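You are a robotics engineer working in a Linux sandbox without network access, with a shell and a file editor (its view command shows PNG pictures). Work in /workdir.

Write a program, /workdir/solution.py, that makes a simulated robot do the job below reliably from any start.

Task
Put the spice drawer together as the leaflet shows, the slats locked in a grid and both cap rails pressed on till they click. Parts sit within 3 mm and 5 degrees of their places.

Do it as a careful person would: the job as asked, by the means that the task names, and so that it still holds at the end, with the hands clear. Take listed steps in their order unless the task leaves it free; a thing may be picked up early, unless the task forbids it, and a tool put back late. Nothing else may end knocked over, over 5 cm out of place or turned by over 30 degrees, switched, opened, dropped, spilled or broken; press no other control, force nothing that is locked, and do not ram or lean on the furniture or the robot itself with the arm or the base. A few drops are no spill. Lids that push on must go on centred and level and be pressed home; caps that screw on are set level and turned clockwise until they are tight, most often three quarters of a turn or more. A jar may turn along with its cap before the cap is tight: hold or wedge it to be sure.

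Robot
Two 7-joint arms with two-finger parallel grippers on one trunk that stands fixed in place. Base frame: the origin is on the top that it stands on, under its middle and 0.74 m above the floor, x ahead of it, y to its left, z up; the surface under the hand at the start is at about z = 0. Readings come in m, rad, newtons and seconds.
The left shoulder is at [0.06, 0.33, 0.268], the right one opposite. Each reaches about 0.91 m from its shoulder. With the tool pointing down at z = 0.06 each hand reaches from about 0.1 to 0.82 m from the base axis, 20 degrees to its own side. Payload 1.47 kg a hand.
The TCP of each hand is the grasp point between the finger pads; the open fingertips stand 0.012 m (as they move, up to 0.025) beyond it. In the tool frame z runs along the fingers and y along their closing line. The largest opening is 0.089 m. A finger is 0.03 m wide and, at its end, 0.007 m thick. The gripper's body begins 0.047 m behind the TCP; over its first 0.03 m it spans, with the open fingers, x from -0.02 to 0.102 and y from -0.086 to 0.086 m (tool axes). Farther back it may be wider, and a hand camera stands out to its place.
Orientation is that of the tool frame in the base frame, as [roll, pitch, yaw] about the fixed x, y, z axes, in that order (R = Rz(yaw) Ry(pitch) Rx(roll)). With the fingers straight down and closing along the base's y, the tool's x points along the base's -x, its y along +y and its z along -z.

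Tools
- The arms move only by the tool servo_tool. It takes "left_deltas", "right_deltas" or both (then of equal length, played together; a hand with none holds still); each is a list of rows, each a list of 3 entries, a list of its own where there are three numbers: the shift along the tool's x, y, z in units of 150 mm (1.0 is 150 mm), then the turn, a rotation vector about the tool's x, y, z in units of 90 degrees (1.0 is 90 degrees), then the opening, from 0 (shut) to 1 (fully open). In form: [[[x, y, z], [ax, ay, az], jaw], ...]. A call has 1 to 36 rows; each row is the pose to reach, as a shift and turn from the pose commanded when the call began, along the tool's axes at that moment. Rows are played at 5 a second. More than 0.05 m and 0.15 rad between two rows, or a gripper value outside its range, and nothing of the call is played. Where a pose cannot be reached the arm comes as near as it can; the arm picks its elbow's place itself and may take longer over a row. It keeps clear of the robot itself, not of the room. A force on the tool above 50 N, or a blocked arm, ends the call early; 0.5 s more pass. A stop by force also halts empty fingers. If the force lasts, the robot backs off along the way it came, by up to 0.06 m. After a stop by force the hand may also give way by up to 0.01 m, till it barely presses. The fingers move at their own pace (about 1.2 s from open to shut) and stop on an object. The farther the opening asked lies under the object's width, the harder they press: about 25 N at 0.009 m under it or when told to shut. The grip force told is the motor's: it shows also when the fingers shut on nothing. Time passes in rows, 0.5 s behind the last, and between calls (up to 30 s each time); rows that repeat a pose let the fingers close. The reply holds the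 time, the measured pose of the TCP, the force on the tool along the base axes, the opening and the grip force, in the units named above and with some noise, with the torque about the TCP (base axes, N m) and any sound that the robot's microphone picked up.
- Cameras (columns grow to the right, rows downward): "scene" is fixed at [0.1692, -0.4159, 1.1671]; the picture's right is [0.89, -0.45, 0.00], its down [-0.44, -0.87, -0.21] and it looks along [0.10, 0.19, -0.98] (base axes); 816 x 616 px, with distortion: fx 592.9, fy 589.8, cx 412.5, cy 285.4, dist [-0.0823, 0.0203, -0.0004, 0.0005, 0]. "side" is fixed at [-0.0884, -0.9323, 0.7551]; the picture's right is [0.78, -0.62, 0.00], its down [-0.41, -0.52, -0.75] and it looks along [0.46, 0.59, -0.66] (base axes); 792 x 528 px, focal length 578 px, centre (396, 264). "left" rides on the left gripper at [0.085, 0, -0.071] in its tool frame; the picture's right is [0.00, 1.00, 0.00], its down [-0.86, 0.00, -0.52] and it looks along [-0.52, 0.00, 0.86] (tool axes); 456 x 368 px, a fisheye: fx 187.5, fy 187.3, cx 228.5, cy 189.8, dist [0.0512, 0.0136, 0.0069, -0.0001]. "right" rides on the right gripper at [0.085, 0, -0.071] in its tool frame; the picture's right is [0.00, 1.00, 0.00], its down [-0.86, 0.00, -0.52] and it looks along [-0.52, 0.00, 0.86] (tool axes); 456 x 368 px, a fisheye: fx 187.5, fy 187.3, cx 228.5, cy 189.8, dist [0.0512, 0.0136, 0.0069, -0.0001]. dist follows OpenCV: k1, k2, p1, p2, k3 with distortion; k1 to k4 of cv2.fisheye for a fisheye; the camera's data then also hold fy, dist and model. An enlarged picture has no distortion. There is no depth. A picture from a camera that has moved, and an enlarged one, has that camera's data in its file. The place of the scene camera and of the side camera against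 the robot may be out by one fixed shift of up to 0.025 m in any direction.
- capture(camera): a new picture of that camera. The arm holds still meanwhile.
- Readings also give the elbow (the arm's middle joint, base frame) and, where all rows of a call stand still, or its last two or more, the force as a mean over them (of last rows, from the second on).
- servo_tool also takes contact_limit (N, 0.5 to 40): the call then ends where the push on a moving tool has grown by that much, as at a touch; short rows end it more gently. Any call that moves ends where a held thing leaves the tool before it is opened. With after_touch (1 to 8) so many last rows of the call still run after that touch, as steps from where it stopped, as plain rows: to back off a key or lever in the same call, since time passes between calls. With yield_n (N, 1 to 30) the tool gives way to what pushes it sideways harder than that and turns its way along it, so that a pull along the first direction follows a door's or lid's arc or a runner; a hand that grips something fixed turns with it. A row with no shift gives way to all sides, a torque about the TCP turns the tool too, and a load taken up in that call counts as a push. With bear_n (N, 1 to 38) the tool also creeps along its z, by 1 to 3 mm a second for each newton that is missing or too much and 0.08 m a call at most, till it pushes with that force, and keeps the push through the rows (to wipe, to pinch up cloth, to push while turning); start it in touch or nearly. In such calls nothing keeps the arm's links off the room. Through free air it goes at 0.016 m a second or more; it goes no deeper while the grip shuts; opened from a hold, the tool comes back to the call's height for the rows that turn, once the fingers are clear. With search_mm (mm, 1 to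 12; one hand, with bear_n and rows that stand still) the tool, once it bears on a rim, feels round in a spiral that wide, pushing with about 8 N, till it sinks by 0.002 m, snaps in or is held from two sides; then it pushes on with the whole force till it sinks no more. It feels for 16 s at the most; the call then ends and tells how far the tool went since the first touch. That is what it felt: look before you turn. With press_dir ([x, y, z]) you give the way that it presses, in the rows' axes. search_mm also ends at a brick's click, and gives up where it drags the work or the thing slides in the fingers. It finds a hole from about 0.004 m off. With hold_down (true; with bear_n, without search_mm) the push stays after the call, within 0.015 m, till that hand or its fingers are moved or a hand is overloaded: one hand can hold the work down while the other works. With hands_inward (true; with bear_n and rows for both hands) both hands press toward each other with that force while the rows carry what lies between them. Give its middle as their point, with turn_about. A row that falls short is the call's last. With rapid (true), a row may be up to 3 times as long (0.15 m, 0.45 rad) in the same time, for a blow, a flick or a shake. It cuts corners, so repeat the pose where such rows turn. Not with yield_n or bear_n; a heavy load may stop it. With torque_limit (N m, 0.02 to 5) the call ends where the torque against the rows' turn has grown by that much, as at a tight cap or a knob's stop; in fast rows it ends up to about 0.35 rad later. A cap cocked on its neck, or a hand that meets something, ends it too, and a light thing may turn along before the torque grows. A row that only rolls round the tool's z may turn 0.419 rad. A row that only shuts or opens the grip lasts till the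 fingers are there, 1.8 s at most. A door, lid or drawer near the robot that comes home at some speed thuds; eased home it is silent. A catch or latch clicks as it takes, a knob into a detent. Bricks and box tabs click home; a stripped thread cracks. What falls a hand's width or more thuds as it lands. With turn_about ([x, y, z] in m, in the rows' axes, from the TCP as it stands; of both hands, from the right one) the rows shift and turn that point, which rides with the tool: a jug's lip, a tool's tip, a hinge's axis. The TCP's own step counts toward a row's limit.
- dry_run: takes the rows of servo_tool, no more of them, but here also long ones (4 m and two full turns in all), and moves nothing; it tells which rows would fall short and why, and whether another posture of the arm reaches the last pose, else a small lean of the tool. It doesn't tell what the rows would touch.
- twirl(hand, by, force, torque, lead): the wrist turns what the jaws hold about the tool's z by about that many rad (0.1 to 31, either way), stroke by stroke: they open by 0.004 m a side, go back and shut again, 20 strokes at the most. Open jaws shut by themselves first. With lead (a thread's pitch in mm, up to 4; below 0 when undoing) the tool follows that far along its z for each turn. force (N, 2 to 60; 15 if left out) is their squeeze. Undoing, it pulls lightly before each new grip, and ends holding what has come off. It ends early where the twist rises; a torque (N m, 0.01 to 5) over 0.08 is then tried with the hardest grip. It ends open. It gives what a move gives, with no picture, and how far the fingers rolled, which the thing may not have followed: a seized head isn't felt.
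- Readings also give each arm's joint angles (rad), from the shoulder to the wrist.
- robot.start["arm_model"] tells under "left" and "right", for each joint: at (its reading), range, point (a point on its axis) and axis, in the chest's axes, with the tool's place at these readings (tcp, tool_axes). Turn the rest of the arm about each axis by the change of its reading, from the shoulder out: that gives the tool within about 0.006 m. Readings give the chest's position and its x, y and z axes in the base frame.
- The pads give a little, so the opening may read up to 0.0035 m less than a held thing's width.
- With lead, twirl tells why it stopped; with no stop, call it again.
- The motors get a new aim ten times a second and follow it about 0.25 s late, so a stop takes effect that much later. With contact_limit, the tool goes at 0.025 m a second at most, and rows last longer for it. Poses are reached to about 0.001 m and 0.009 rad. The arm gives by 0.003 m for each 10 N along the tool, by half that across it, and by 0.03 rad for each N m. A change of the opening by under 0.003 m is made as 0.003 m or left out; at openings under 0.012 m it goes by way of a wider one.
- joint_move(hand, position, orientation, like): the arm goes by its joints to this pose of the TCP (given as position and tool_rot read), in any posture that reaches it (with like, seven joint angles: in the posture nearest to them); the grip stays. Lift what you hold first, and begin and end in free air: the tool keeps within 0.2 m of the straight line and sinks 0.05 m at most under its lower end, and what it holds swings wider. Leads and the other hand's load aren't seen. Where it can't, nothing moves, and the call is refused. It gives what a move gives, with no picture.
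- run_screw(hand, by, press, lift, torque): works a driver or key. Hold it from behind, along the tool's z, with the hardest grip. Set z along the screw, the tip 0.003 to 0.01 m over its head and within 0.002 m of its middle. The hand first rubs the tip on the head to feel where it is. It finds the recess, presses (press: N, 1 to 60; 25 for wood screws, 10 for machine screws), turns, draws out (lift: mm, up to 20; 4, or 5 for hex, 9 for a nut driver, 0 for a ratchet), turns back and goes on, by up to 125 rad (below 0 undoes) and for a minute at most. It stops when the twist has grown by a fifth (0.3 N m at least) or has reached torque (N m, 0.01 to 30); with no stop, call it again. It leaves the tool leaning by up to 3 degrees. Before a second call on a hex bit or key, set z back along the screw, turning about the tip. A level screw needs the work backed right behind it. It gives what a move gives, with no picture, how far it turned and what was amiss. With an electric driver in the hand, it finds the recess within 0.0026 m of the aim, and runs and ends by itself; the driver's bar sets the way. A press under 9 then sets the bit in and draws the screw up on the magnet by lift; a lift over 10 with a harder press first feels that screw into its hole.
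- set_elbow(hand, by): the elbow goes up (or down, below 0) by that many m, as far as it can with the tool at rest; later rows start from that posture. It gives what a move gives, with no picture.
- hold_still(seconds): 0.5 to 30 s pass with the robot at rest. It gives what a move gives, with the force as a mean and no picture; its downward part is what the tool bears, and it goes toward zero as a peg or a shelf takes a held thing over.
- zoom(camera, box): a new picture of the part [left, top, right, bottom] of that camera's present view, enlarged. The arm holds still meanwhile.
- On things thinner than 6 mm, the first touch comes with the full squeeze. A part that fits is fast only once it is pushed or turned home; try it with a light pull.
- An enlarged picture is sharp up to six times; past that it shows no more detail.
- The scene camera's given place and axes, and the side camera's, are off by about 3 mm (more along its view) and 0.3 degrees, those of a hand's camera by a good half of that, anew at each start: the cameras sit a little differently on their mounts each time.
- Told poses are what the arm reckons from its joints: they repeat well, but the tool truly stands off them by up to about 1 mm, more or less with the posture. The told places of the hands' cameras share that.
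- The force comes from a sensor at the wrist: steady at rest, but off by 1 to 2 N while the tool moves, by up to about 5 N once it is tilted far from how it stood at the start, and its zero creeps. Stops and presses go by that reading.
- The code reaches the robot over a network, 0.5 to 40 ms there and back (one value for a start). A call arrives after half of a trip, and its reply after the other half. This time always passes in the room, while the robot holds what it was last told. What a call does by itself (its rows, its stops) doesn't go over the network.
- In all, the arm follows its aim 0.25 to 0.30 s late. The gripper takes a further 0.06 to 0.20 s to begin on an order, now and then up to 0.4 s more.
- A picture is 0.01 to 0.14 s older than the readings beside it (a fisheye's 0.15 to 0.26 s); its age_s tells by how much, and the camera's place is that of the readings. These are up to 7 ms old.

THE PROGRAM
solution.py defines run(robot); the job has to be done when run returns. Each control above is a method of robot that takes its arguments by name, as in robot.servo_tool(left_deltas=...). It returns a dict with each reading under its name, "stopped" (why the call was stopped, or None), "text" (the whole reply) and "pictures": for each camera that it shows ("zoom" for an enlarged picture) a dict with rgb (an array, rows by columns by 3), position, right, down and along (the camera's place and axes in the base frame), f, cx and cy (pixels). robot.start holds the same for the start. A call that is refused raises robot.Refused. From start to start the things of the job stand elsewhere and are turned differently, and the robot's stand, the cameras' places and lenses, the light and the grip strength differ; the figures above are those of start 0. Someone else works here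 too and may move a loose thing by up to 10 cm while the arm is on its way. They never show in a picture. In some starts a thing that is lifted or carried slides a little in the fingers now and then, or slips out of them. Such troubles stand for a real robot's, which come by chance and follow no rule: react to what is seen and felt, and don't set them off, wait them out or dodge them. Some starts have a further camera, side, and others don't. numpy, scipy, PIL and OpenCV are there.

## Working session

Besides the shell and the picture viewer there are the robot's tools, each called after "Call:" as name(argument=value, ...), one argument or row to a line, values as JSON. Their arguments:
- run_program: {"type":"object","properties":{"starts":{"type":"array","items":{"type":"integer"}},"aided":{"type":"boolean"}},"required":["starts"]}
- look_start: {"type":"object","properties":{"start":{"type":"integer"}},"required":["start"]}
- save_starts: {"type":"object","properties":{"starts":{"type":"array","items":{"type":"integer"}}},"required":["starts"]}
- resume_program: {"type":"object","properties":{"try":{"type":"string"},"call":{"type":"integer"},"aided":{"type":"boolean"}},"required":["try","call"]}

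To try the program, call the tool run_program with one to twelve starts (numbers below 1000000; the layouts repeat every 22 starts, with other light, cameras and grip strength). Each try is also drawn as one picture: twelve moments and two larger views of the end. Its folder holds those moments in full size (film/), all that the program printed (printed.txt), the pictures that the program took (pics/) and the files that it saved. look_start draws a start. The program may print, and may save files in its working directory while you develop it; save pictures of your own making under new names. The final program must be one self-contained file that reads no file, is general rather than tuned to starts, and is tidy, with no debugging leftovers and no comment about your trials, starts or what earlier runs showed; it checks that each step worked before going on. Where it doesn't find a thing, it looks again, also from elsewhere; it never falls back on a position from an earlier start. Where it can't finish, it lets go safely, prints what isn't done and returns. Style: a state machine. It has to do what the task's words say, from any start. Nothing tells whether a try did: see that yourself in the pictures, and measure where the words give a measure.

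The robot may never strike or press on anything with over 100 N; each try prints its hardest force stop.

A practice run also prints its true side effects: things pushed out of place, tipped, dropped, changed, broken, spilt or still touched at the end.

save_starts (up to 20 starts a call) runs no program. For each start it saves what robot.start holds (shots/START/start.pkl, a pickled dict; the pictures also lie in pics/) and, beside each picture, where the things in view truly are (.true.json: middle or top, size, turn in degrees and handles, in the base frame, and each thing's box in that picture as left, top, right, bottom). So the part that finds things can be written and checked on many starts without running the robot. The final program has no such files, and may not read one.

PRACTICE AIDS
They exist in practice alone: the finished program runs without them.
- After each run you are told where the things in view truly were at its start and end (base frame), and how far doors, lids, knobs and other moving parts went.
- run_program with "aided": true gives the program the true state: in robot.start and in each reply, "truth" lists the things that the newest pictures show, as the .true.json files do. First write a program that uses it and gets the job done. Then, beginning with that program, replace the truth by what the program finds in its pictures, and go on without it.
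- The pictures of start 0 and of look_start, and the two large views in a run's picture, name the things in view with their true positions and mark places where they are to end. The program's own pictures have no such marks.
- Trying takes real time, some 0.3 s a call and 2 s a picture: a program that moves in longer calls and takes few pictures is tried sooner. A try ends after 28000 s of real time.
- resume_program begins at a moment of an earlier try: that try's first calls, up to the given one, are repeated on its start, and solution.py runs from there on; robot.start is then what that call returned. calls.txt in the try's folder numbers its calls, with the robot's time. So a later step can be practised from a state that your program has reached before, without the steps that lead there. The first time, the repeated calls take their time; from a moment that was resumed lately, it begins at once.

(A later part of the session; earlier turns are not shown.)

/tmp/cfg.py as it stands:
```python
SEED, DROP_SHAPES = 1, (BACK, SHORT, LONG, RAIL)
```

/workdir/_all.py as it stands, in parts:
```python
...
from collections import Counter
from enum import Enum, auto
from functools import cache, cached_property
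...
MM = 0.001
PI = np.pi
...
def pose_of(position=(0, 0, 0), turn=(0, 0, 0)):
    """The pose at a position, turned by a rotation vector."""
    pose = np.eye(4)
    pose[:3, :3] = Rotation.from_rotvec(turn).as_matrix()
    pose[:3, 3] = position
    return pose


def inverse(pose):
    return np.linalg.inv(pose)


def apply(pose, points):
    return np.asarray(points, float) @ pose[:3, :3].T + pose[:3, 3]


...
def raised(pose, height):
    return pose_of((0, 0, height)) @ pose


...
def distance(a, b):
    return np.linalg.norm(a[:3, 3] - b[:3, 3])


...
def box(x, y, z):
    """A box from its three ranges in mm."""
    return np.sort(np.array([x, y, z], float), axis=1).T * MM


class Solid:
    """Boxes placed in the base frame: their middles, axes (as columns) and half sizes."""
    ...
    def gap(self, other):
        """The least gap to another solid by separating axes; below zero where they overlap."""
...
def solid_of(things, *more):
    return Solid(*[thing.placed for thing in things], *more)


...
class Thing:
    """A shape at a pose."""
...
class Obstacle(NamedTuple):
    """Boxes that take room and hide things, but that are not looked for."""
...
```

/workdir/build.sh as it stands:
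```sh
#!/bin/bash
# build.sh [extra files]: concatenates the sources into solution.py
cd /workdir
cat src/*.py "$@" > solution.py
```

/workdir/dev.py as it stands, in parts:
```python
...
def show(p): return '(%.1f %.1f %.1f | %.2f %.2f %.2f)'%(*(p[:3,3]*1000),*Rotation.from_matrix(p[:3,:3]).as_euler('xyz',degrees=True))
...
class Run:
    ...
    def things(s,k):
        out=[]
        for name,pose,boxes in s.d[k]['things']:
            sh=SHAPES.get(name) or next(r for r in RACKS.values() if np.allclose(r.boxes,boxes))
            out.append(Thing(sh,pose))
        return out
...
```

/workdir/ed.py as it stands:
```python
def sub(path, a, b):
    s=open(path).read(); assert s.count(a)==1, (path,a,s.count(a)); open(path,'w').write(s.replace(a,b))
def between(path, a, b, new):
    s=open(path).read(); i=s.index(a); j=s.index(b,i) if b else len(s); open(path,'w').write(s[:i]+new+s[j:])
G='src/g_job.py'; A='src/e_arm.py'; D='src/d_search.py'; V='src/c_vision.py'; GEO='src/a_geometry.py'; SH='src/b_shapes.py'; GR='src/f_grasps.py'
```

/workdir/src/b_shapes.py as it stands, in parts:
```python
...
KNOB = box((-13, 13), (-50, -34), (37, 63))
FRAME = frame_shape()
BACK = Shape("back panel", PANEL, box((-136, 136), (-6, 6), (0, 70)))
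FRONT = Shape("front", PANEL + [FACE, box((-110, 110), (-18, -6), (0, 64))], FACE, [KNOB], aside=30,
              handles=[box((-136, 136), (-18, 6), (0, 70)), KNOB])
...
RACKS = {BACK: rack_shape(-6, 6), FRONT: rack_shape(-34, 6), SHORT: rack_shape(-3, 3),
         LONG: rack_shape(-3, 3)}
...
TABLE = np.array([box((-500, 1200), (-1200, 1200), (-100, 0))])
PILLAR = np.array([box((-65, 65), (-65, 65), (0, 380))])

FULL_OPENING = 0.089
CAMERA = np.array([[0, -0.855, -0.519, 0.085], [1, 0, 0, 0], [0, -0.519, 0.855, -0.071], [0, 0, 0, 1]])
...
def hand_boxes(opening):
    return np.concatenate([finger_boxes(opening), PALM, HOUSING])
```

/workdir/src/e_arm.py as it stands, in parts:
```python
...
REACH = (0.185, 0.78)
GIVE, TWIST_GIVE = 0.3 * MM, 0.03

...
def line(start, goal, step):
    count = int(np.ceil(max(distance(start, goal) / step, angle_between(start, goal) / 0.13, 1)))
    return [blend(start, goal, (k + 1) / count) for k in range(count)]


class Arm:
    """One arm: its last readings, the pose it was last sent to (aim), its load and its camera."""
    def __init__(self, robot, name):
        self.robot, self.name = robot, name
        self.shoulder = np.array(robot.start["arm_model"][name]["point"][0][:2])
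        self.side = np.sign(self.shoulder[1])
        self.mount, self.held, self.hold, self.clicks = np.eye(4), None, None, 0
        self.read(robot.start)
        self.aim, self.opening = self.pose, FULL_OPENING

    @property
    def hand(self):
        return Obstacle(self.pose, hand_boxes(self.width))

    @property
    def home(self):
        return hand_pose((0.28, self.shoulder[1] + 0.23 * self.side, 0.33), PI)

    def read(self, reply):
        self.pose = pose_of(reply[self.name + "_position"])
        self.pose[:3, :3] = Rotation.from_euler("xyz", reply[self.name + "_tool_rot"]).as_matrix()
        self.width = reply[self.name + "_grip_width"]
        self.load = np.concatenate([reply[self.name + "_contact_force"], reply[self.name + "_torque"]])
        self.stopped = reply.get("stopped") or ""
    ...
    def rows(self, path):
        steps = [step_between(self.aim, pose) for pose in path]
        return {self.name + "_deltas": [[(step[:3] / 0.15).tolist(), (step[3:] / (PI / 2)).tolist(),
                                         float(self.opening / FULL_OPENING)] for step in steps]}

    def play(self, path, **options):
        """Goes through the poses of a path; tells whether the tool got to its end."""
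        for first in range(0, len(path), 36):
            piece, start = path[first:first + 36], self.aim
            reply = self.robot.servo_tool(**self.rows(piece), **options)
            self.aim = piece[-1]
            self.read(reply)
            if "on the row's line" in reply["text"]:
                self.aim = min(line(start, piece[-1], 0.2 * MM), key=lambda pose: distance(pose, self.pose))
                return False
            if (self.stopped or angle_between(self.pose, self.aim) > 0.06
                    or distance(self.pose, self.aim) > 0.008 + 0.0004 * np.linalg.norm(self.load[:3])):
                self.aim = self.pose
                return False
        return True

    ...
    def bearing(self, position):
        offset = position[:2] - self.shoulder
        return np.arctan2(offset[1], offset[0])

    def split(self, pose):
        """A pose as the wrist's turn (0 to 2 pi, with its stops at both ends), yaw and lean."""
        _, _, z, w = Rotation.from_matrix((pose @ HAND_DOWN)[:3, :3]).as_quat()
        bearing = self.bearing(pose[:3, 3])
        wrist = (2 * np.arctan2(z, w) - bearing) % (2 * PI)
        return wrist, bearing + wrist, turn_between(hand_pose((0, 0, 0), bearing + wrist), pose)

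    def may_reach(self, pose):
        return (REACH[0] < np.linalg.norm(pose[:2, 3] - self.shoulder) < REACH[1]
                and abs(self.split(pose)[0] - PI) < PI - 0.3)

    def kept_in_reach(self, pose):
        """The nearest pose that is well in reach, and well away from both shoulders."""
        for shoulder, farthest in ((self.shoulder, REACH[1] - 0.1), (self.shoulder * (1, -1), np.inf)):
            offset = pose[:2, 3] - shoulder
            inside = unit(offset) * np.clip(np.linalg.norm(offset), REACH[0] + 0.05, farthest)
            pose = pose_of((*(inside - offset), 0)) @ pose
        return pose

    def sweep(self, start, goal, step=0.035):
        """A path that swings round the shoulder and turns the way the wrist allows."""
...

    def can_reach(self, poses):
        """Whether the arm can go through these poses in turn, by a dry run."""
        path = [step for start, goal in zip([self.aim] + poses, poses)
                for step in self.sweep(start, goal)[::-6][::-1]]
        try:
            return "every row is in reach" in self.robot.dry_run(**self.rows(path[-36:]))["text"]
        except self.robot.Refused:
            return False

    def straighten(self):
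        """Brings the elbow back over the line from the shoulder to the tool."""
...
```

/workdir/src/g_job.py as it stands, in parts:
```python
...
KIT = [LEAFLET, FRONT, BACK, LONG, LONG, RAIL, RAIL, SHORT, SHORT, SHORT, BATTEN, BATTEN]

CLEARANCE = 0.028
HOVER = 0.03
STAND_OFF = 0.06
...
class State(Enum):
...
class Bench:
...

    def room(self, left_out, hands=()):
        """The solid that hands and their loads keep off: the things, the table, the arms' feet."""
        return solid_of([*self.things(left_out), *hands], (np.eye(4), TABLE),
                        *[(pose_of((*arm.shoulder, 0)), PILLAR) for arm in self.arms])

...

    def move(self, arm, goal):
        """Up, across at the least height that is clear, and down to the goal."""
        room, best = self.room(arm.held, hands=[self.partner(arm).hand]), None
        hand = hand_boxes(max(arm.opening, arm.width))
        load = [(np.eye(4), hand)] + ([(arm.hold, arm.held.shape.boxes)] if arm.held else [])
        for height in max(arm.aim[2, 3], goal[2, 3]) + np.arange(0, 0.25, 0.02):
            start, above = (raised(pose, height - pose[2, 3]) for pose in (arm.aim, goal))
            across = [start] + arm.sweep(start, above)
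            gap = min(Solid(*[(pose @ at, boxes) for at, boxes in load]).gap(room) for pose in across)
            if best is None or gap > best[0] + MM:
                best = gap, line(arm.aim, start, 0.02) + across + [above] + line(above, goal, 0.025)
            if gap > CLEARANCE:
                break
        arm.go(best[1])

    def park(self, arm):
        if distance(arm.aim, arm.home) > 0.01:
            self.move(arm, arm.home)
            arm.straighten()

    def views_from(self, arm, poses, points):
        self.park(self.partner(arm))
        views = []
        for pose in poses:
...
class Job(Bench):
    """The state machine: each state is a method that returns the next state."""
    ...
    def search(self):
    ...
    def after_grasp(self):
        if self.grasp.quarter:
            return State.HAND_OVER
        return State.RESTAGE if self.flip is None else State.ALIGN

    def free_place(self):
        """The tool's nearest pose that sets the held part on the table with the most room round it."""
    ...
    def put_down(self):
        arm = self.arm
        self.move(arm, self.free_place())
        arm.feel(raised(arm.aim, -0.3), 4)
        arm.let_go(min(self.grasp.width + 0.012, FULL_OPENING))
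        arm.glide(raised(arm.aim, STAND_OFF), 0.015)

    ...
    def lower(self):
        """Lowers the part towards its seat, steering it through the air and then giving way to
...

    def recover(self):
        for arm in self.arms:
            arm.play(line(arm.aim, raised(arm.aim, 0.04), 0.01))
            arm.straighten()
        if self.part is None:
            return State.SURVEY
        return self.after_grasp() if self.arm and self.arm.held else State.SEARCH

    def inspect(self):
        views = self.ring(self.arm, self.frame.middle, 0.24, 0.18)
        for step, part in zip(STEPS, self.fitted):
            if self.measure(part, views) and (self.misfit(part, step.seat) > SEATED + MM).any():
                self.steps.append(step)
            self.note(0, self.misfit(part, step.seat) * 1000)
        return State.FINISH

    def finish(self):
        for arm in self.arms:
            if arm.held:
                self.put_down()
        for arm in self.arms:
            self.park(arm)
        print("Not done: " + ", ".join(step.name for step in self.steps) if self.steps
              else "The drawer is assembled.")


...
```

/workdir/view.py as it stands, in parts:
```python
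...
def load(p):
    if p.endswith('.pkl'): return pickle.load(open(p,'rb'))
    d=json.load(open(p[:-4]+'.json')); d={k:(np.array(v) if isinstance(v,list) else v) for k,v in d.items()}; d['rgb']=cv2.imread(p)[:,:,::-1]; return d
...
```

```bash
cd /workdir && cut -c1-220 runs/021_start23/log.txt | head -70
```

```text
SEARCH [the front] call 103 t=229 cpu=0
    fit frame v0-6 (314.5 -180.2 0.0 | -0.00 -0.00 0.16) step [-1.3 -0.2  0.  -0.  -0.   1.9] sup 0.56 end 0.55 n 2289 ev 474
    fit front v0-6 (214.0 -172.0 9.4 | 0.54 -1.38 -90.00) step [ -9.7   4.1   1.2   9.4 -24.   -2.7] sup 0.22 end 0.25 n 2602 ev -330
    fit front v0-6 (333.4 -464.7 2.0 | 1.78 0.29 -0.75) step [  2.9   9.6  -2.8  32.    5.  -14.8] sup 0.16 end 0.16 n 3598 ev -694
    fit front v0-6 (332.1 -465.5 36.6 | 74.71 -0.08 -1.04) step [ -0.7   2.5  -1.6 -92.4   0.6   1.5] sup 0.70 end 0.75 n 4097 ev 1453
    fit front v0-6 (331.8 -479.7 -14.3 | -73.55 0.03 178.96) step [ 0.  -0.2 -0.1 20.1 -0.2 -0.9] sup 0.66 end 0.80 n 1752 ev 543
    fit front v0-6 (330.1 -575.1 13.1 | -105.40 -0.09 -1.07) step [-0.  -0.4  0.5 -1.8  0.5 -0.1] sup 0.53 end 0.76 n 1909 ev 352
    fit front v0-6 (330.2 -564.3 60.2 | 101.36 0.15 178.97) step [  0.1   0.2  -0.1 -68.7  -0.1  -1.3] sup 0.42 end 0.51 n 3989 ev 286
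LOCATE [the front] call 123 t=262 cpu=7
    fit front v7-7 (333.0 -464.9 37.4 | 74.96 -0.27 -0.90) step [ 1.1 -1.2 -1.   4.5  1.5  3.8] sup 0.54 end 0.53 n 386 ev 75
PICK [the front] call 126 t=278 cpu=8
      0.0 [ 0.8  -0.3  -8.5   0.13  0.17 -0.04]
    grasp right q 3 along -30 open 82 w 70.0 (-30.0 9.4 35.0 | 90.00 0.00 0.00)
HAND_OVER [the front] call 132 t=288 cpu=8
    fit front v8-8 (332.4 -47.7 224.6 | 43.81 1.68 178.15) step [ -1.3  -5.7   1.2 -20.1  -0.6 -42.2] sup 0.64 end 0.44 n 413 ev 118
    grasp left q 0 along 15 open 40 w 15.8 (15.0 -26.0 98.4 | 180.00 0.00 -0.00)
ALIGN [the front] call 152 t=335 cpu=9
    fit frame v9-10 (315.2 -179.9 0.0 | 0.00 -0.00 0.04) step [ 0.7  0.3  0.   0.  -0.  -2.1] sup 0.61 end 0.58 n 554 ev 144
    fit front v9-9 (229.5 -179.1 116.2 | -0.36 0.57 -89.68) step [-0.4  0.1 -3.8 -4.7  9.7  0.8] sup 0.66 end 0.39 n 178 ev 54
INSERT [the front] call 155 t=339 cpu=9
    ** Blocked ['(199.3 -195.4 218.9 | 179.91 0.11 -89.73)', '(280.0 -560.2 329.8 | -179.97 0.11 0.00)']
RECOVER [the front] call 156 t=340 cpu=9
    refused joint_move it found no way there; nothing moved
ALIGN [the front] call 160 t=344 cpu=9
    fit frame v11-12 (315.3 -179.6 0.0 | 0.00 -0.00 0.04) step [ 0.1  0.2  0.   0.  -0.  -0. ] sup 0.59 end 0.56 n 561 ev 134
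    fit front v11-11 (230.8 -179.7 119.8 | -0.29 -0.11 -90.11) step [-0.3 -0.   0.3 -3.9  2.2  0.4] sup 0.68 end 0.41 n 176 ev 58
INSERT [the front] call 163 t=346 cpu=9
    ** Blocked ['(198.0 -195.6 221.1 | -179.79 -0.69 -90.18)', '(280.0 -559.9 369.5 | -179.91 0.11 0.00)']
RECOVER [the front] call 164 t=347 cpu=9
ALIGN [the front] call 168 t=350 cpu=9
    fit frame v13-14 (315.4 -179.7 0.0 | 0.00 -0.00 0.03) step [ 0.1 -0.1  0.   0.  -0.  -0.2] sup 0.60 end 0.56 n 562 ev 139
    fit front v13-13 (230.7 -179.0 120.2 | -0.45 0.04 -90.08) step [-0.6  0.3  0.7 -2.9  2.6  0.5] sup 0.69 end 0.45 n 179 ev 61
INSERT [the front] call 171 t=352 cpu=9
    ** Blocked ['(198.1 -196.1 221.2 | -179.39 -0.92 -90.24)', '(279.9 -560.0 409.6 | -179.97 0.11 0.00)']
RECOVER [the front] call 172 t=354 cpu=9
    refused joint_move it found no way there; nothing moved
ALIGN [the front] call 176 t=356 cpu=9
    fit frame v15-16 (315.4 -180.1 0.0 | 0.00 -0.00 0.07) step [-0.  -0.4  0.   0.  -0.   0.8] sup 0.59 end 0.54 n 571 ev 136
    fit front v15-15 (230.9 -181.7 119.1 | -0.20 -0.91 -90.08) step [  0.3  -0.   -0.4  -2.6 -12.5   0.9] sup 0.72 end 0.46 n 179 ev 66
INSERT [the front] call 179 t=358 cpu=9
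    ** Blocked ['(198.6 -196.4 220.4 | -179.39 -0.63 -90.18)', '(279.9 -559.7 449.8 | -179.91 0.11 0.00)']
RECOVER [the front] call 180 t=360 cpu=9
    refused joint_move it found no way there; nothing moved
ALIGN [the front] call 184 t=362 cpu=9
    fit frame v17-18 (315.2 -179.9 0.0 | 0.00 -0.00 0.06) step [-0.1  0.2  0.   0.  -0.  -0.2] sup 0.57 end 0.52 n 571 ev 125
    fit front v17-17 (231.0 -179.9 120.0 | -0.32 0.03 -89.99) step [-0.2 -0.4  0.4 -2.1  3.3  0.7] sup 0.76 end 0.57 n 169 ev 70
INSERT [the front] call 187 t=364 cpu=9
    ** Blocked ['(199.8 -195.7 221.3 | -179.39 -0.23 -90.07)', '(279.9 -559.6 489.5 | -179.91 0.11 0.00)']
RECOVER [the front] call 188 t=365 cpu=9
ALIGN [the front] call 192 t=369 cpu=9
    fit frame v19-20 (315.3 -179.8 0.0 | 0.00 -0.00 0.03) step [ 0.   0.1  0.   0.  -0.  -0.7] sup 0.61 end 0.55 n 561 ev 146
    fit front v19-19 (230.7 -180.3 119.7 | -0.40 -0.06 -89.99) step [-0.   0.1  0.2 -1.3 -0.5  0.9] sup 0.75 end 0.55 n 173 ev 70
INSERT [the front] call 195 t=371 cpu=9
    ** Blocked ['(199.9 -196.1 221.2 | -179.39 -0.23 -90.24)', '(279.7 -559.3 530.0 | -179.91 0.11 0.00)']
RECOVER [the front] call 196 t=372 cpu=9
ALIGN [the front] call 200 t=376 cpu=9
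    fit frame v21-22 (315.1 -179.6 0.0 | 0.00 -0.00 0.06) step [-0.2  0.2  0.   0.  -0.   0.7] sup 0.61 end 0.56 n 555 ev 145
    fit front v21-21 (231.1 -180.5 119.2 | -0.07 -0.21 -89.97) step [-0.1 -0.1 -0.4 -1.2  0.5 -0.5] sup 0.76 end 0.54 n 169 ev 69
INSERT [the front] call 203 t=378 cpu=10
    ** Blocked ['(199.9 -196.2 220.8 | -178.99 -0.52 -90.18)', '(279.7 -560.0 569.4 | -179.91 0.11 0.00)']
RECOVER [the front] call 204 t=379 cpu=10
ALIGN [the front] call 208 t=383 cpu=10
    fit frame v23-24 (315.5 -179.7 0.0 | 0.00 -0.00 0.06) step [ 0.4 -0.1  0.   0.  -0.  -0.1] sup 0.60 end 0.54 n 563 ev 142
    fit front v23-23 (230.9 -180.4 120.2 | -0.12 -0.39 -90.02) step [-0.1  0.2  0.2 -1.  -3.1 -0.9] sup 0.75 end 0.55 n 177 ev 70
INSERT [the front] call 211 t=385 cpu=10
    ** Blocked ['(193.7 -196.7 220.3 | -179.11 -0.11 -90.18)', '(280.1 -560.0 610.1 | -179.97 0.11 -0.11)']
RECOVER [the front] call 212 t=387 cpu=10
ALIGN [the front] call 216 t=390 cpu=10
    fit frame v25-26 (315.3 -179.9 0.0 | 0.00 -0.00 0.04) step [-0.2 -0.2  0.   0.  -0.  -0.3] sup 0.58 end 0.53 n 571 ev 131
    fit front v25-25 (230.9 -180.3 119.9 | -0.27 -0.30 -90.04) step [ 0.1  0.1  0.  -0.6 -2.4 -0.5] sup 0.75 end 0.56 n 178 ev 72
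```

```bash
cd /workdir && python - <<'E'
from ed import *
between(A,"    def may_reach","    def kept_in_reach",'''    def may_reach(self, pose):
        """Whether a pose is within the arm's and the wrist's range, and off the other shoulder."""
        tool, camera = apply(pose, [(0, 0, 0), (0.11, 0, -0.1)])[:, :2]
        other = self.shoulder * (1, -1)
        return (REACH[0] < np.linalg.norm(tool - self.shoulder) < REACH[1]
                and np.linalg.norm(tool - other) > 0.2 and np.linalg.norm(camera - other) > 0.148
                and abs(self.split(pose)[0] - PI) < PI - 0.3)

''')
sub(A,'''            reply = self.robot.servo_tool(**self.rows(piece), **options)
''','''            try:
                reply = self.robot.servo_tool(**self.rows(piece), **options)
            except self.robot.Refused:
                return False
''')
sub(SH,"[KNOB], aside=30,","[KNOB], aside=0,")
sub(GEO,"from enum import","from contextlib import suppress\nfrom enum import")
sub(G,'''        self.move(arm, self.free_place())
''','''        with suppress(Blocked):
            self.move(arm, self.free_place())
''')
between(G,"    def recover(self)","    def inspect",'''    def recover(self):
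        for arm in self.arms:
            if distance(arm.aim, arm.home) > 0.01:
                arm.play(line(arm.aim, raised(arm.aim, np.clip(0.3 - arm.aim[2, 3], 0, 0.04)), 0.01))
                arm.straighten()
        if not self.steps:
            return State.FINISH
        if self.part is None:
            return State.SURVEY
        if not (self.arm and self.arm.held):
            return State.SEARCH
        return self.after_grasp() if self.visits[State.RECOVER] % 3 else State.RESTAGE

''')
between(G,"    def finish(self)","        print(",'''    def finish(self):
        for arm in self.arms:
            with suppress(Blocked, Dropped):
                if arm.held:
                    self.put_down()
        for arm in self.arms:
            with suppress(Blocked):
                self.park(arm)
''')
E
python mkresume.py 021_start23 9 && ./build.sh tail_dev.py /tmp/resume.py && python -c "import solution"
```

```text
LOCATE [the front] call 123 t=262 cpu=7
```

Call:
resume_program(
  try="021_start23",
  call=123,
)

```text
start 23: the program ran to its end; ended at 377 s after 60 calls; force stops 0; side effects: none; picture: runs/022_start23/film.png
truly, at the start (base frame, m): drawer back panel middle [0.33, 0.025, 0.04], turned -180.0 degrees; spice drawer front middle [0.33, -0.499, 0.055], turned 0.0 degrees; short divider slat middle [0.33, 0.078, 0.032], turned 0.0 degrees; short divider slat middle [0.33, 0.126, 0.032], turned 0.0 degrees; short divider slat middle [0.33, 0.174, 0.032], turned 0.0 degrees; long divider slat middle [0.33, -0.385, 0.032], turned 0.0 degrees; long divider slat middle [0.33, -0.433, 0.032], turned 0.0 degrees; cap rail middle [0.319, 0.259, 0.007], turned -79.0 degrees; cap rail middle [0.362, -0.668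, 0.007], turned -79.0 degrees; drawer leaflet middle [0.579, -0.139, 0.133], turned -90.0 degrees; drawer frame middle [0.315, -0.18, 0.046], turned -90.0 degrees
truly, at the end (base frame, m): drawer back panel middle [0.419, -0.181, 0.043], turned 90.0 degrees; spice drawer front middle [0.188, -0.18, 0.058], turned -90.0 degrees; short divider slat middle [0.33, 0.078, 0.032], turned 0.0 degrees; short divider slat middle [0.33, 0.126, 0.032], turned 0.0 degrees; short divider slat middle [0.33, 0.174, 0.032], turned 0.0 degrees; long divider slat middle [0.33, -0.385, 0.032], turned 0.0 degrees; long divider slat middle [0.33, -0.433, 0.032], turned 0.0 degrees; cap rail middle [0.319, 0.259, 0.007], turned -79.0 degrees; cap rail middle [0.362, -0.668, 0.007], turned -79.0 degrees
Not done: the right short slat, the middle short slat, the left short slat, the far long slat, the near long slat, the right cap rail, the left cap rail
extra {'locate': -8, 'pick': -8, 'hand_over': 1, 'align': -8, 'insert': -8, 'verify': -8} t=377 cpu=2
```

```bash
cd /workdir && cut -c1-220 runs/022_start23/log.txt | head -50
```

```text
LOCATE [the front] call 125 t=262 cpu=0
    fit front v0-0 (333.7 -464.3 37.8 | 74.96 -0.34 -0.81) step [ 1.9 -0.5 -1.4  4.4  2.7  5.4] sup 0.51 end 0.48 n 446 ev 73
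PICK [the front] call 128 t=271 cpu=1
      0.0 [-0.2   0.2  -6.1   0.05 -0.04  0.01]
    grasp right q 3 along 0 open 82 w 70.0 (0.0 9.4 35.0 | 90.00 0.00 0.00)
HAND_OVER [the front] call 134 t=281 cpu=1
    fit front v1-1 (321.0 -52.2 225.0 | 45.69 0.17 -179.96) step [-3.4 -2.9 -1.3  7.2  3.7 -1.4] sup 0.68 end 0.59 n 354 ev 118
    grasp left q 0 along -45 open 40 w 15.8 (-45.0 -26.0 98.4 | 180.00 0.00 -0.00)
ALIGN [the front] call 154 t=328 cpu=2
    ! left the right upper arm leant on something, up to 6 N
    fit frame v2-3 (315.4 -179.8 0.0 | 0.00 -0.00 0.13) step [ 1.   0.4  0.   0.  -0.  -0.6] sup 0.60 end 0.60 n 522 ev 129
    fit front v2-2 (229.4 -179.1 117.4 | -0.34 0.81 -90.01) step [ 0.2  0.4 -1.8 -4.3  3.4 -0. ] sup 0.62 end 0.38 n 192 ev 53
INSERT [the front] call 157 t=333 cpu=2
      104.4 [-0.2   0.1   0.1  -0.02 -0.05  0.01] False [-0.8  0.6 -0.3  0.6]
      97.6 [-0.4   0.    0.1   0.   -0.07 -0.01] False [-0.2  0.1  0.3  0.1]
      90.8 [-0.3   0.1  -0.1   0.   -0.02 -0.01] False [-0.1  0.2  0.4  0.2]
      84.0 [-0.2  -0.2   0.    0.04 -0.04  0.01] False [-0.3  0.1  0.2  0.1]
      76.7 [ 0.3   0.   -0.3   0.01 -0.06  0.08] False [-0.5  0.2  0.3  0.2]
      69.7 [ 1.9  -0.4  -0.1  -0.06 -0.19  0.13] False [ 1.6 -0.3  0.8 -0.3]
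      60.2 [ 0.9  -0.2  -0.3   0.02 -0.16  0.03] False [ 1.6 -0.3  0.8 -0.3]
      49.7 [ 0.8  -0.4  -0.1   0.   -0.07  0.01] False [ 1.6 -0.6  0.8 -0.6]
      39.5 [ 0.4  -0.1  -0.2   0.02 -0.09  0.  ] False [ 1.8 -0.2  1.  -0.2]
      29.7 [ 0.7   0.1  -0.2   0.01 -0.1   0.04] False [ 1.8 -0.3  1.  -0.3]
      20.1 [ 0.2   0.1  -0.1  -0.01 -0.03  0.02] False [1.6 0.2 0.8 0.2]
      9.6 [ 0.6   0.4  -0.2   0.01 -0.05  0.  ] False [ 1.7 -0.1  0.9 -0.1]
      0.5 [-0.3   2.9  -0.2  -0.33 -0.09  0.05] False [ 1.6 -0.7  0.8 -0.7]
VERIFY [the front] call 175 t=360 cpu=2
    fit frame v4-5 (315.2 -179.9 0.0 | 0.00 0.00 0.10) step [-0.3 -0.1  0.   0.   0.  -0.5] sup 0.57 end 0.46 n 590 ev 131
    fit front v4-5 (210.7 -180.0 5.6 | 0.25 -0.01 -89.86) step [-0.   0.1 -2.5  4.3 -0.1  0.2] sup 0.80 end 0.59 n 952 ev 428
      0.0 [0.59 2.43]
FINISH [the right short slat] call 180 t=365 cpu=2
```

```bash
cd /workdir && grep -l "leant" runs/*/log.txt; sed -n 150,158p runs/022_start23/calls.txt; ls runs/022_start23/film; python - <<'E'
from dev import *
import pickle
S=pickle.load(open('runs/022_start23/states.pkl','rb'))
s=[x for x in S if x['state']=='ALIGN'][0]
part=s['things'][s['part']]; hold=s['arms'][0]['hold']; start=part[1]@inverse(hold); print(show(start))
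a=Arm.__new__(Arm); a.shoulder=np.array([0.06,0.33]); a.side=1
D=pickle.load(open('runs/022_start23/data.pkl','rb')); goal=D[2]['gripper'][0]; print(show(goal))
for p in a.sweep(start,raised(goal,start[2,3]-goal[2,3])):
    c=apply(p@hold,FRONT.corners); r=np.linalg.norm(c[:,:2]-(0.06,-0.33),axis=1); h=apply(p,[(0.11,0,-0.1)])[0]
    print(show(p),'part nearest %.0f at z %.0f'%(r.min()*1000,c[r.argmin(),2]*1000),'camera %.0f'%(np.linalg.norm(h[:2]-(0.06,-0.33))*1000))
E
```

```text
runs/022_start23/log.txt
150 321.5 s servo_tool
151 322.5 s servo_tool
152 323.6 s joint_move
153 327.6 s servo_tool
154 328.4 s joint_move
155 333.2 s servo_tool
156 333.2 s zoom
157 333.2 s zoom
158 334.9 s servo_tool
00_228s.png
01_242s.png
02_256s.png
03_271s.png
04_290s.png
05_305s.png
06_305s.png
07_322s.png
08_339s.png
09_357s.png
10_377s.png
11_377s.png
(365.4 36.2 274.6 | -179.98 0.29 179.91)
(203.6 -135.7 217.6 | 179.91 0.40 -90.01)
(357.1 21.0 274.6 | -179.99 0.30 -173.16) part nearest 322 at z 245 camera 386
(348.1 6.0 274.6 | -179.99 0.30 -166.23) part nearest 288 at z 245 camera 359
(338.4 -8.7 274.6 | 180.00 0.31 -159.30) part nearest 258 at z 245 camera 332
(328.0 -23.2 274.6 | 179.99 0.32 -152.37) part nearest 228 at z 275 camera 307
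(316.9 -37.3 274.6 | 179.98 0.33 -145.45) part nearest 198 at z 275 camera 283
(305.0 -51.1 274.6 | 179.97 0.34 -138.52) part nearest 173 at z 275 camera 262
(292.5 -64.6 274.6 | 179.96 0.35 -131.59) part nearest 153 at z 275 camera 242
(279.3 -77.6 274.6 | 179.95 0.36 -124.66) part nearest 136 at z 275 camera 225
(265.4 -90.3 274.6 | 179.94 0.37 -117.73) part nearest 125 at z 275 camera 209
(250.9 -102.4 274.6 | 179.94 0.37 -110.80) part nearest 121 at z 275 camera 196
(235.8 -114.0 274.6 | 179.93 0.38 -103.87) part nearest 123 at z 275 camera 185
(220.0 -125.2 274.6 | 179.92 0.39 -96.94) part nearest 128 at z 275 camera 175
(203.6 -135.7 274.6 | 179.91 0.40 -90.01) part nearest 135 at z 175 camera 166
```

View /workdir/runs/022_start23/film.png

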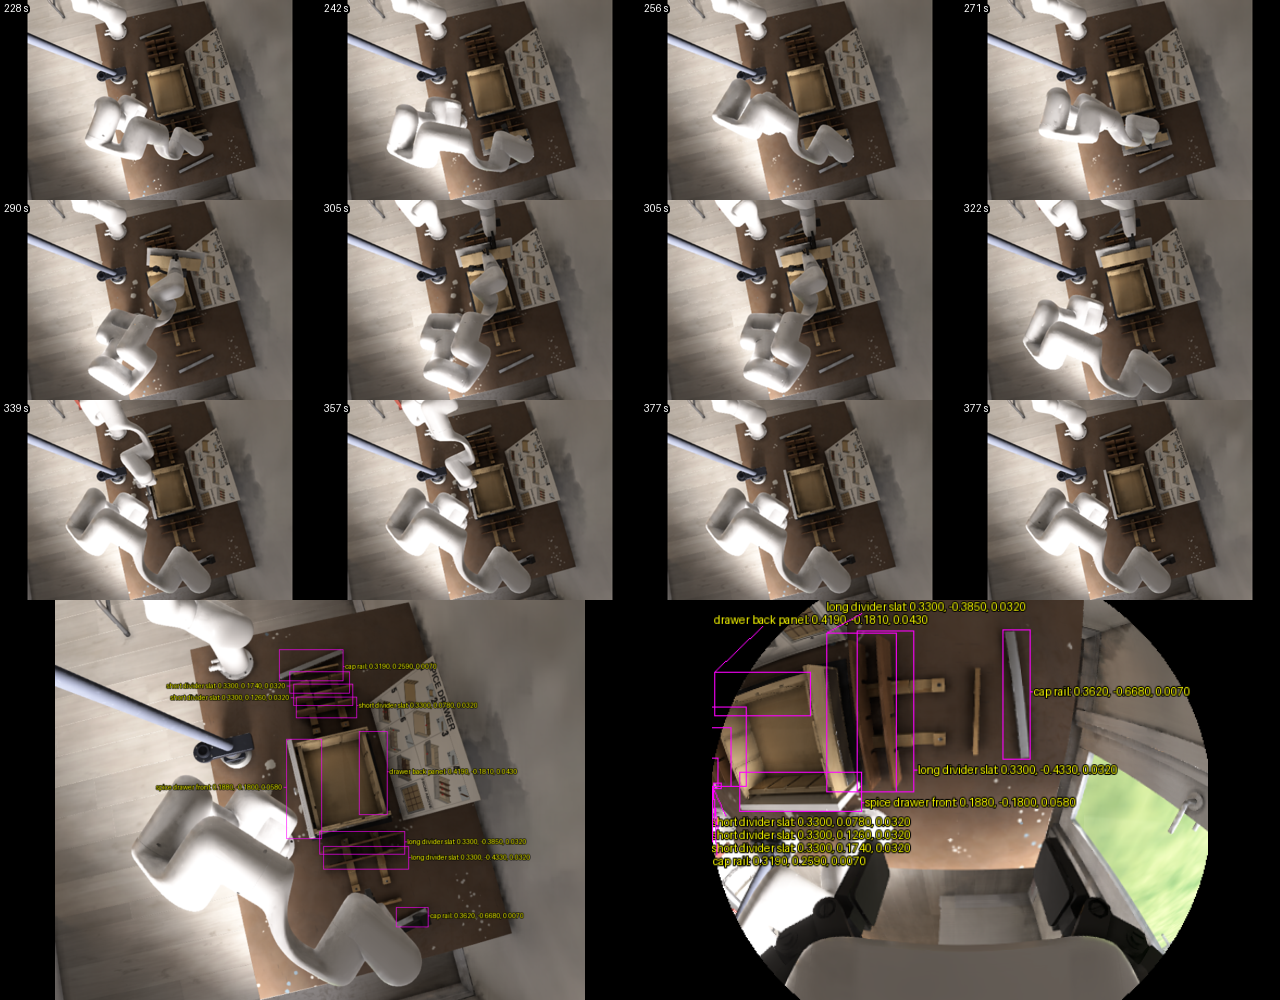

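```bash
cd /workdir && python - <<'E'
from ed import *
sub(SH,'''PILLAR = np.array([box((-65, 65), (-65, 65), (0, 380))])
''','''PILLAR = np.array([box((-65, 65), (-65, 65), (0, 380))])
UPPER_ARM = np.array([box((-55, 55), (-125, 125), (200, 340)), box((-200, 65), (-90, 90), (340, 680))])
''')
sub(A,'''    @property
    def home(self):''','''    @property
    def upper_arm(self):
        return Obstacle(pose_of((*self.shoulder, 0), (0, 0, self.bearing(self.pose[:3, 3]))), UPPER_ARM)

    @property
    def home(self):''')
between(G,"    def move(self, arm, goal):","    def park(",'''    def move(self, arm, goal):
        """Up, across and down to the goal, with the least rise and outward bow that are clear."""
        partner, best = self.partner(arm), None
        room = self.room(arm.held, partner.hand, partner.upper_arm)
        hand = hand_boxes(max(arm.opening, arm.width))
        load = [(np.eye(4), hand)] + ([(arm.hold, arm.held.shape.boxes)] if arm.held else [])
        for rise, bow in sorted(itertools.product(np.arange(0, 0.25, 0.02), (0, 0.07)), key=sum):
            height = max(arm.aim[2, 3], goal[2, 3]) + rise
            start, above = (raised(pose, height - pose[2, 3]) for pose in (arm.aim, goal))
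            across = [start] + arm.sweep(start, above, 0.03)
            if bow and len(across) < 8:
                continue
            across = [pose_of((bow * np.sin(share), 0, 0)) @ pose
                      for share, pose in zip(np.linspace(0, PI, len(across)), across)] if bow else across
            gaps = [Solid(*[(pose @ at, boxes) for at, boxes in load]).gap(room) for pose in across]
            merit = min(gaps) + 0.2 * np.minimum(gaps, CLEARANCE).mean() - 0.02 * (rise + bow)
            if best is None or merit > best[0]:
                best = merit, line(arm.aim, start, 0.02) + across + [above] + line(above, goal, 0.025)
            if min(gaps) > CLEARANCE:
                break
        arm.go(best[1])

''')
sub(G,'''    def room(self, left_out, hands=()):''','''    def room(self, left_out, *limbs):''')
sub(G,'''[*self.things(left_out), *hands]''','''[*self.things(left_out), *limbs]''')
E
grep -n "def sweep" -A3 src/e_arm.py; python - <<'E'
from dev import *
import pickle
S=pickle.load(open('runs/022_start23/states.pkl','rb'))
s=[x for x in S if x['state']=='ALIGN'][0]
st=pickle.load(open('shots/1/start.pkl','rb'))
class R: start=st
j=Job(R)
shapes = [FRAME, *KIT, *RACKS.values()]
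T = [Thing(next(s for s in shapes if s.name == n and (n != 'rack' or np.allclose(s.boxes, b))), p) for n, p, b in s['things']]
j.frame=T[0]; j.parts=T[1:]; a,b=j.arms; b.pose=b.aim=b.home; part=T[s['part']]; a.hold=s['arms'][0]['hold']; a.held=part; a.aim=a.pose=part.pose@inverse(a.hold); a.width=0.016; a.opening=0
D=pickle.load(open('runs/022_start23/data.pkl','rb')); goal=D[2]['gripper'][0]
def go(path):
    for p,q in zip(path,path[1:]): print(show(q),'%.0f'%(distance(p,q)*1000),'gap %.0f'%(1000*Solid((q@a.hold,FRONT.boxes),(q,hand_boxes(0.016))).gap(solid_of([b.upper_arm]))))
a.go=go; t=time.time(); j.move(a,goal); print(time.time()-t)
E
```

```text
158:    def sweep(self, start, goal, step=0.035):
159-        """A path that swings round the shoulder and turns the way the wrist allows."""
160-        first, last = (np.array([np.linalg.norm(pose[:2, 3] - self.shoulder), self.bearing(pose[:3, 3]),
161-                                 pose[2, 3], self.split(pose)[1], *self.split(pose)[2]])
(365.4 36.2 314.6 | -179.98 0.29 179.91) 20 gap 50
(365.4 36.2 334.6 | -179.98 0.29 179.91) 20 gap 50
(365.4 36.2 354.6 | -179.98 0.29 179.91) 20 gap 50
(365.4 36.2 374.6 | -179.98 0.29 179.91) 20 gap 50
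(365.4 36.2 394.6 | -179.98 0.29 179.91) 20 gap 50
(365.4 36.2 414.6 | -179.98 0.29 179.91) 20 gap 50
(365.4 36.2 434.6 | -179.98 0.29 179.91) 20 gap 50
(365.4 36.2 454.6 | -179.98 0.29 179.91) 20 gap 50
(365.4 36.2 474.6 | -179.98 0.29 179.91) 20 gap 50
(365.4 36.2 474.6 | -179.98 0.29 179.91) 0 gap 50
(373.9 21.0 474.6 | -179.99 0.30 -173.16) 17 gap 50
(380.7 6.0 474.6 | -179.99 0.30 -166.23) 16 gap 50
(384.9 -8.7 474.6 | 180.00 0.31 -159.30) 15 gap 50
(385.6 -23.2 474.6 | 179.99 0.32 -152.37) 14 gap 50
(382.3 -37.3 474.6 | 179.98 0.33 -145.45) 15 gap 50
(374.5 -51.1 474.6 | 179.97 0.34 -138.52) 16 gap 50
(362.0 -64.6 474.6 | 179.96 0.35 -131.59) 18 gap 50
(344.8 -77.6 474.6 | 179.95 0.36 -124.66) 22 gap 50
(323.0 -90.3 474.6 | 179.94 0.37 -117.73) 25 gap 40
(297.3 -102.4 474.6 | 179.94 0.37 -110.80) 28 gap 35
(268.3 -114.0 474.6 | 179.93 0.38 -103.87) 31 gap 36
(236.7 -125.2 474.6 | 179.92 0.39 -96.94) 33 gap 35
(203.6 -135.7 474.6 | 179.91 0.40 -90.01) 35 gap 25
(203.6 -135.7 474.6 | 179.91 0.40 -90.01) 0 gap 25
(203.6 -135.7 451.2 | 179.91 0.40 -90.01) 23 gap 12
(203.6 -135.7 427.9 | 179.91 0.40 -90.01) 23 gap 7
(203.6 -135.7 404.5 | 179.91 0.40 -90.01) 23 gap 7
(203.6 -135.7 381.1 | 179.91 0.40 -90.01) 23 gap 7
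(203.6 -135.7 357.8 | 179.91 0.40 -90.01) 23 gap 7
(203.6 -135.7 334.4 | 179.91 0.40 -90.01) 23 gap 7
(203.6 -135.7 311.1 | 179.91 0.40 -90.01) 23 gap 7
(203.6 -135.7 287.7 | 179.91 0.40 -90.01) 23 gap 7
(203.6 -135.7 264.3 | 179.91 0.40 -90.01) 23 gap 7
(203.6 -135.7 241.0 | 179.91 0.40 -90.01) 23 gap 7
(203.6 -135.7 217.6 | 179.91 0.40 -90.01) 23 gap 7
0.266279935836792
```

```bash
cd /workdir && python - <<'E'
from ed import *
between(G,"    def move(self, arm, goal):","    def park(",'''    def move(self, arm, goal):
        """Up, across at the least height that is clear, and down to the goal; the way across
        bows outwards where it would pass near the other arm."""
        partner, height = self.partner(arm), max(arm.aim[2, 3], goal[2, 3])
        start = raised(arm.aim, height - arm.aim[2, 3])
        across = [start] + arm.sweep(start, raised(goal, height - goal[2, 3]))
        bowed = [pose_of((min(0.07, 0.005 * len(across)) * np.sin(share), 0, 0)) @ pose
                 for share, pose in zip(np.linspace(0, PI, len(across)), across)]
        across = max(across, bowed, key=lambda path: arm.gaps(path, solid_of([partner.upper_arm])).mean())
        room, best = self.room(arm.held, partner.hand), None
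        for rise in np.arange(0, 0.25, 0.02):
            path = [raised(pose, rise) for pose in across]
            gap = arm.gaps(path, room).min()
            if best is None or gap > best[0] + MM:
                best = gap, line(arm.aim, path[0], 0.02) + path + path[-1:] + line(path[-1], goal, 0.025)
            if gap == CLEARANCE:
                break
        arm.go(best[1])

''')
sub(A,'''    def can_reach(self''','''    def gaps(self, path, solid):
        """How far, up to the clearance that is wanted, the hand and its load keep off a solid."""
        load = [(np.eye(4), hand_boxes(max(self.opening, self.width)))]
        load += [(self.hold, self.held.shape.boxes)] if self.held else []
        return np.array([min(CLEARANCE, Solid(*[(pose @ at, boxes) for at, boxes in load]).gap(solid))
                         for pose in path])

    def can_reach(self''')
sub(G,"CLEARANCE = 0.028\n","")
sub(A,"GIVE, TWIST","CLEARANCE = 0.028\nGIVE, TWIST")
sub(A,"def sweep(self, start, goal, step=0.035):","def sweep(self, start, goal, step=0.033):")
E
cat tail_drop.py; echo "SEED, DROP_SHAPES = 1, (BACK, FRONT, SHORT, LONG, RAIL)" > /tmp/cfg.py
```

```text
# ================= forced drops (development only)
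_move = Bench.move
_DROPPED = set()
def _move2(self, arm, goal):
    if not (_CTX['state'] == 'align' and arm.held and self.step.name not in _DROPPED and self.step.shape in DROP_SHAPES):
        return _move(self, arm, goal)
    _DROPPED.add(self.step.name)
    rng = _CTX.setdefault('rng', np.random.default_rng(SEED + int(arm.robot.start['pictures']['left']['rgb'].sum())))
    def go(path):
        del arm.go
        cut = int(rng.integers(1, len(path) + 1))
        arm.go(path[:cut]); _log('    FORCED DROP', cut, len(path), _show(arm.held.pose))
        arm.held, arm.opening = None, arm.width + 0.012
        arm.play(path[cut:cut + 3] + [path[min(cut + 2, len(path) - 1)]] * 4)
        raise Dropped
    arm.go = go
    _move(self, arm, goal)
Bench.move = _move2
```

```bash
cd /workdir && python - <<'E'
from ed import *
sub('tail_drop.py',"cut = int(rng.integers(1, len(path) + 1))","cut = int(rng.integers(1, (len(path) if rng.random() < 0.5 else min(7, len(path))) + 1))")
E
cat > sm.py <<'E'
"""sm.py RUN... : one line per step with its states and where the part was found"""
import sys,re,glob
for pat in sys.argv[1:]:
  for run in sorted(glob.glob('runs/'+pat+'*')):
    print('==',run); cur=None; out=[]
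    L=open(run+'/log.txt').read().splitlines()
    for n,l in enumerate(L,1):
        m=re.match(r'([A-Z_]+) \[(.*?)\] call (\d+)',l)
        if m:
            if m[2]!=cur or not out: cur=m[2]; out.append('%d %s:'%(n,cur.replace('the ','')))
            if m[1] not in('CHOOSE',): out[-1]+=' '+m[1][:3].lower()
            if m[1]=='LOCATE' and L[n].startswith('    fit') and out[-1].endswith('sea loc'): out[-1]+='<'+' '.join('%.0f'%float(x) for x in re.findall(r'-?\d+\.\d+',L[n])[:6])+'>'
        elif 'FORCED' in l: out[-1]+=' DROP'
        elif '**' in l and not out[-1].endswith('DROP'): out[-1]+=' *'+l.split()[1]
        elif l.startswith('    !') and re.search('leant|force|thud|crack|pop',l): out[-1]+=' !'+','.join(re.findall('leant|force|thud|crack|pop',l))
    for o in out:
        if not re.search(r': (sur cal ide )?loc pic ali ins (pre )?ver$',o) and not o.endswith(': ins fin'): print('  ',o)
E
./build.sh tail_dev.py tail_drop.py /tmp/cfg.py && python -c "import solution"
```

```text
(no output)
```

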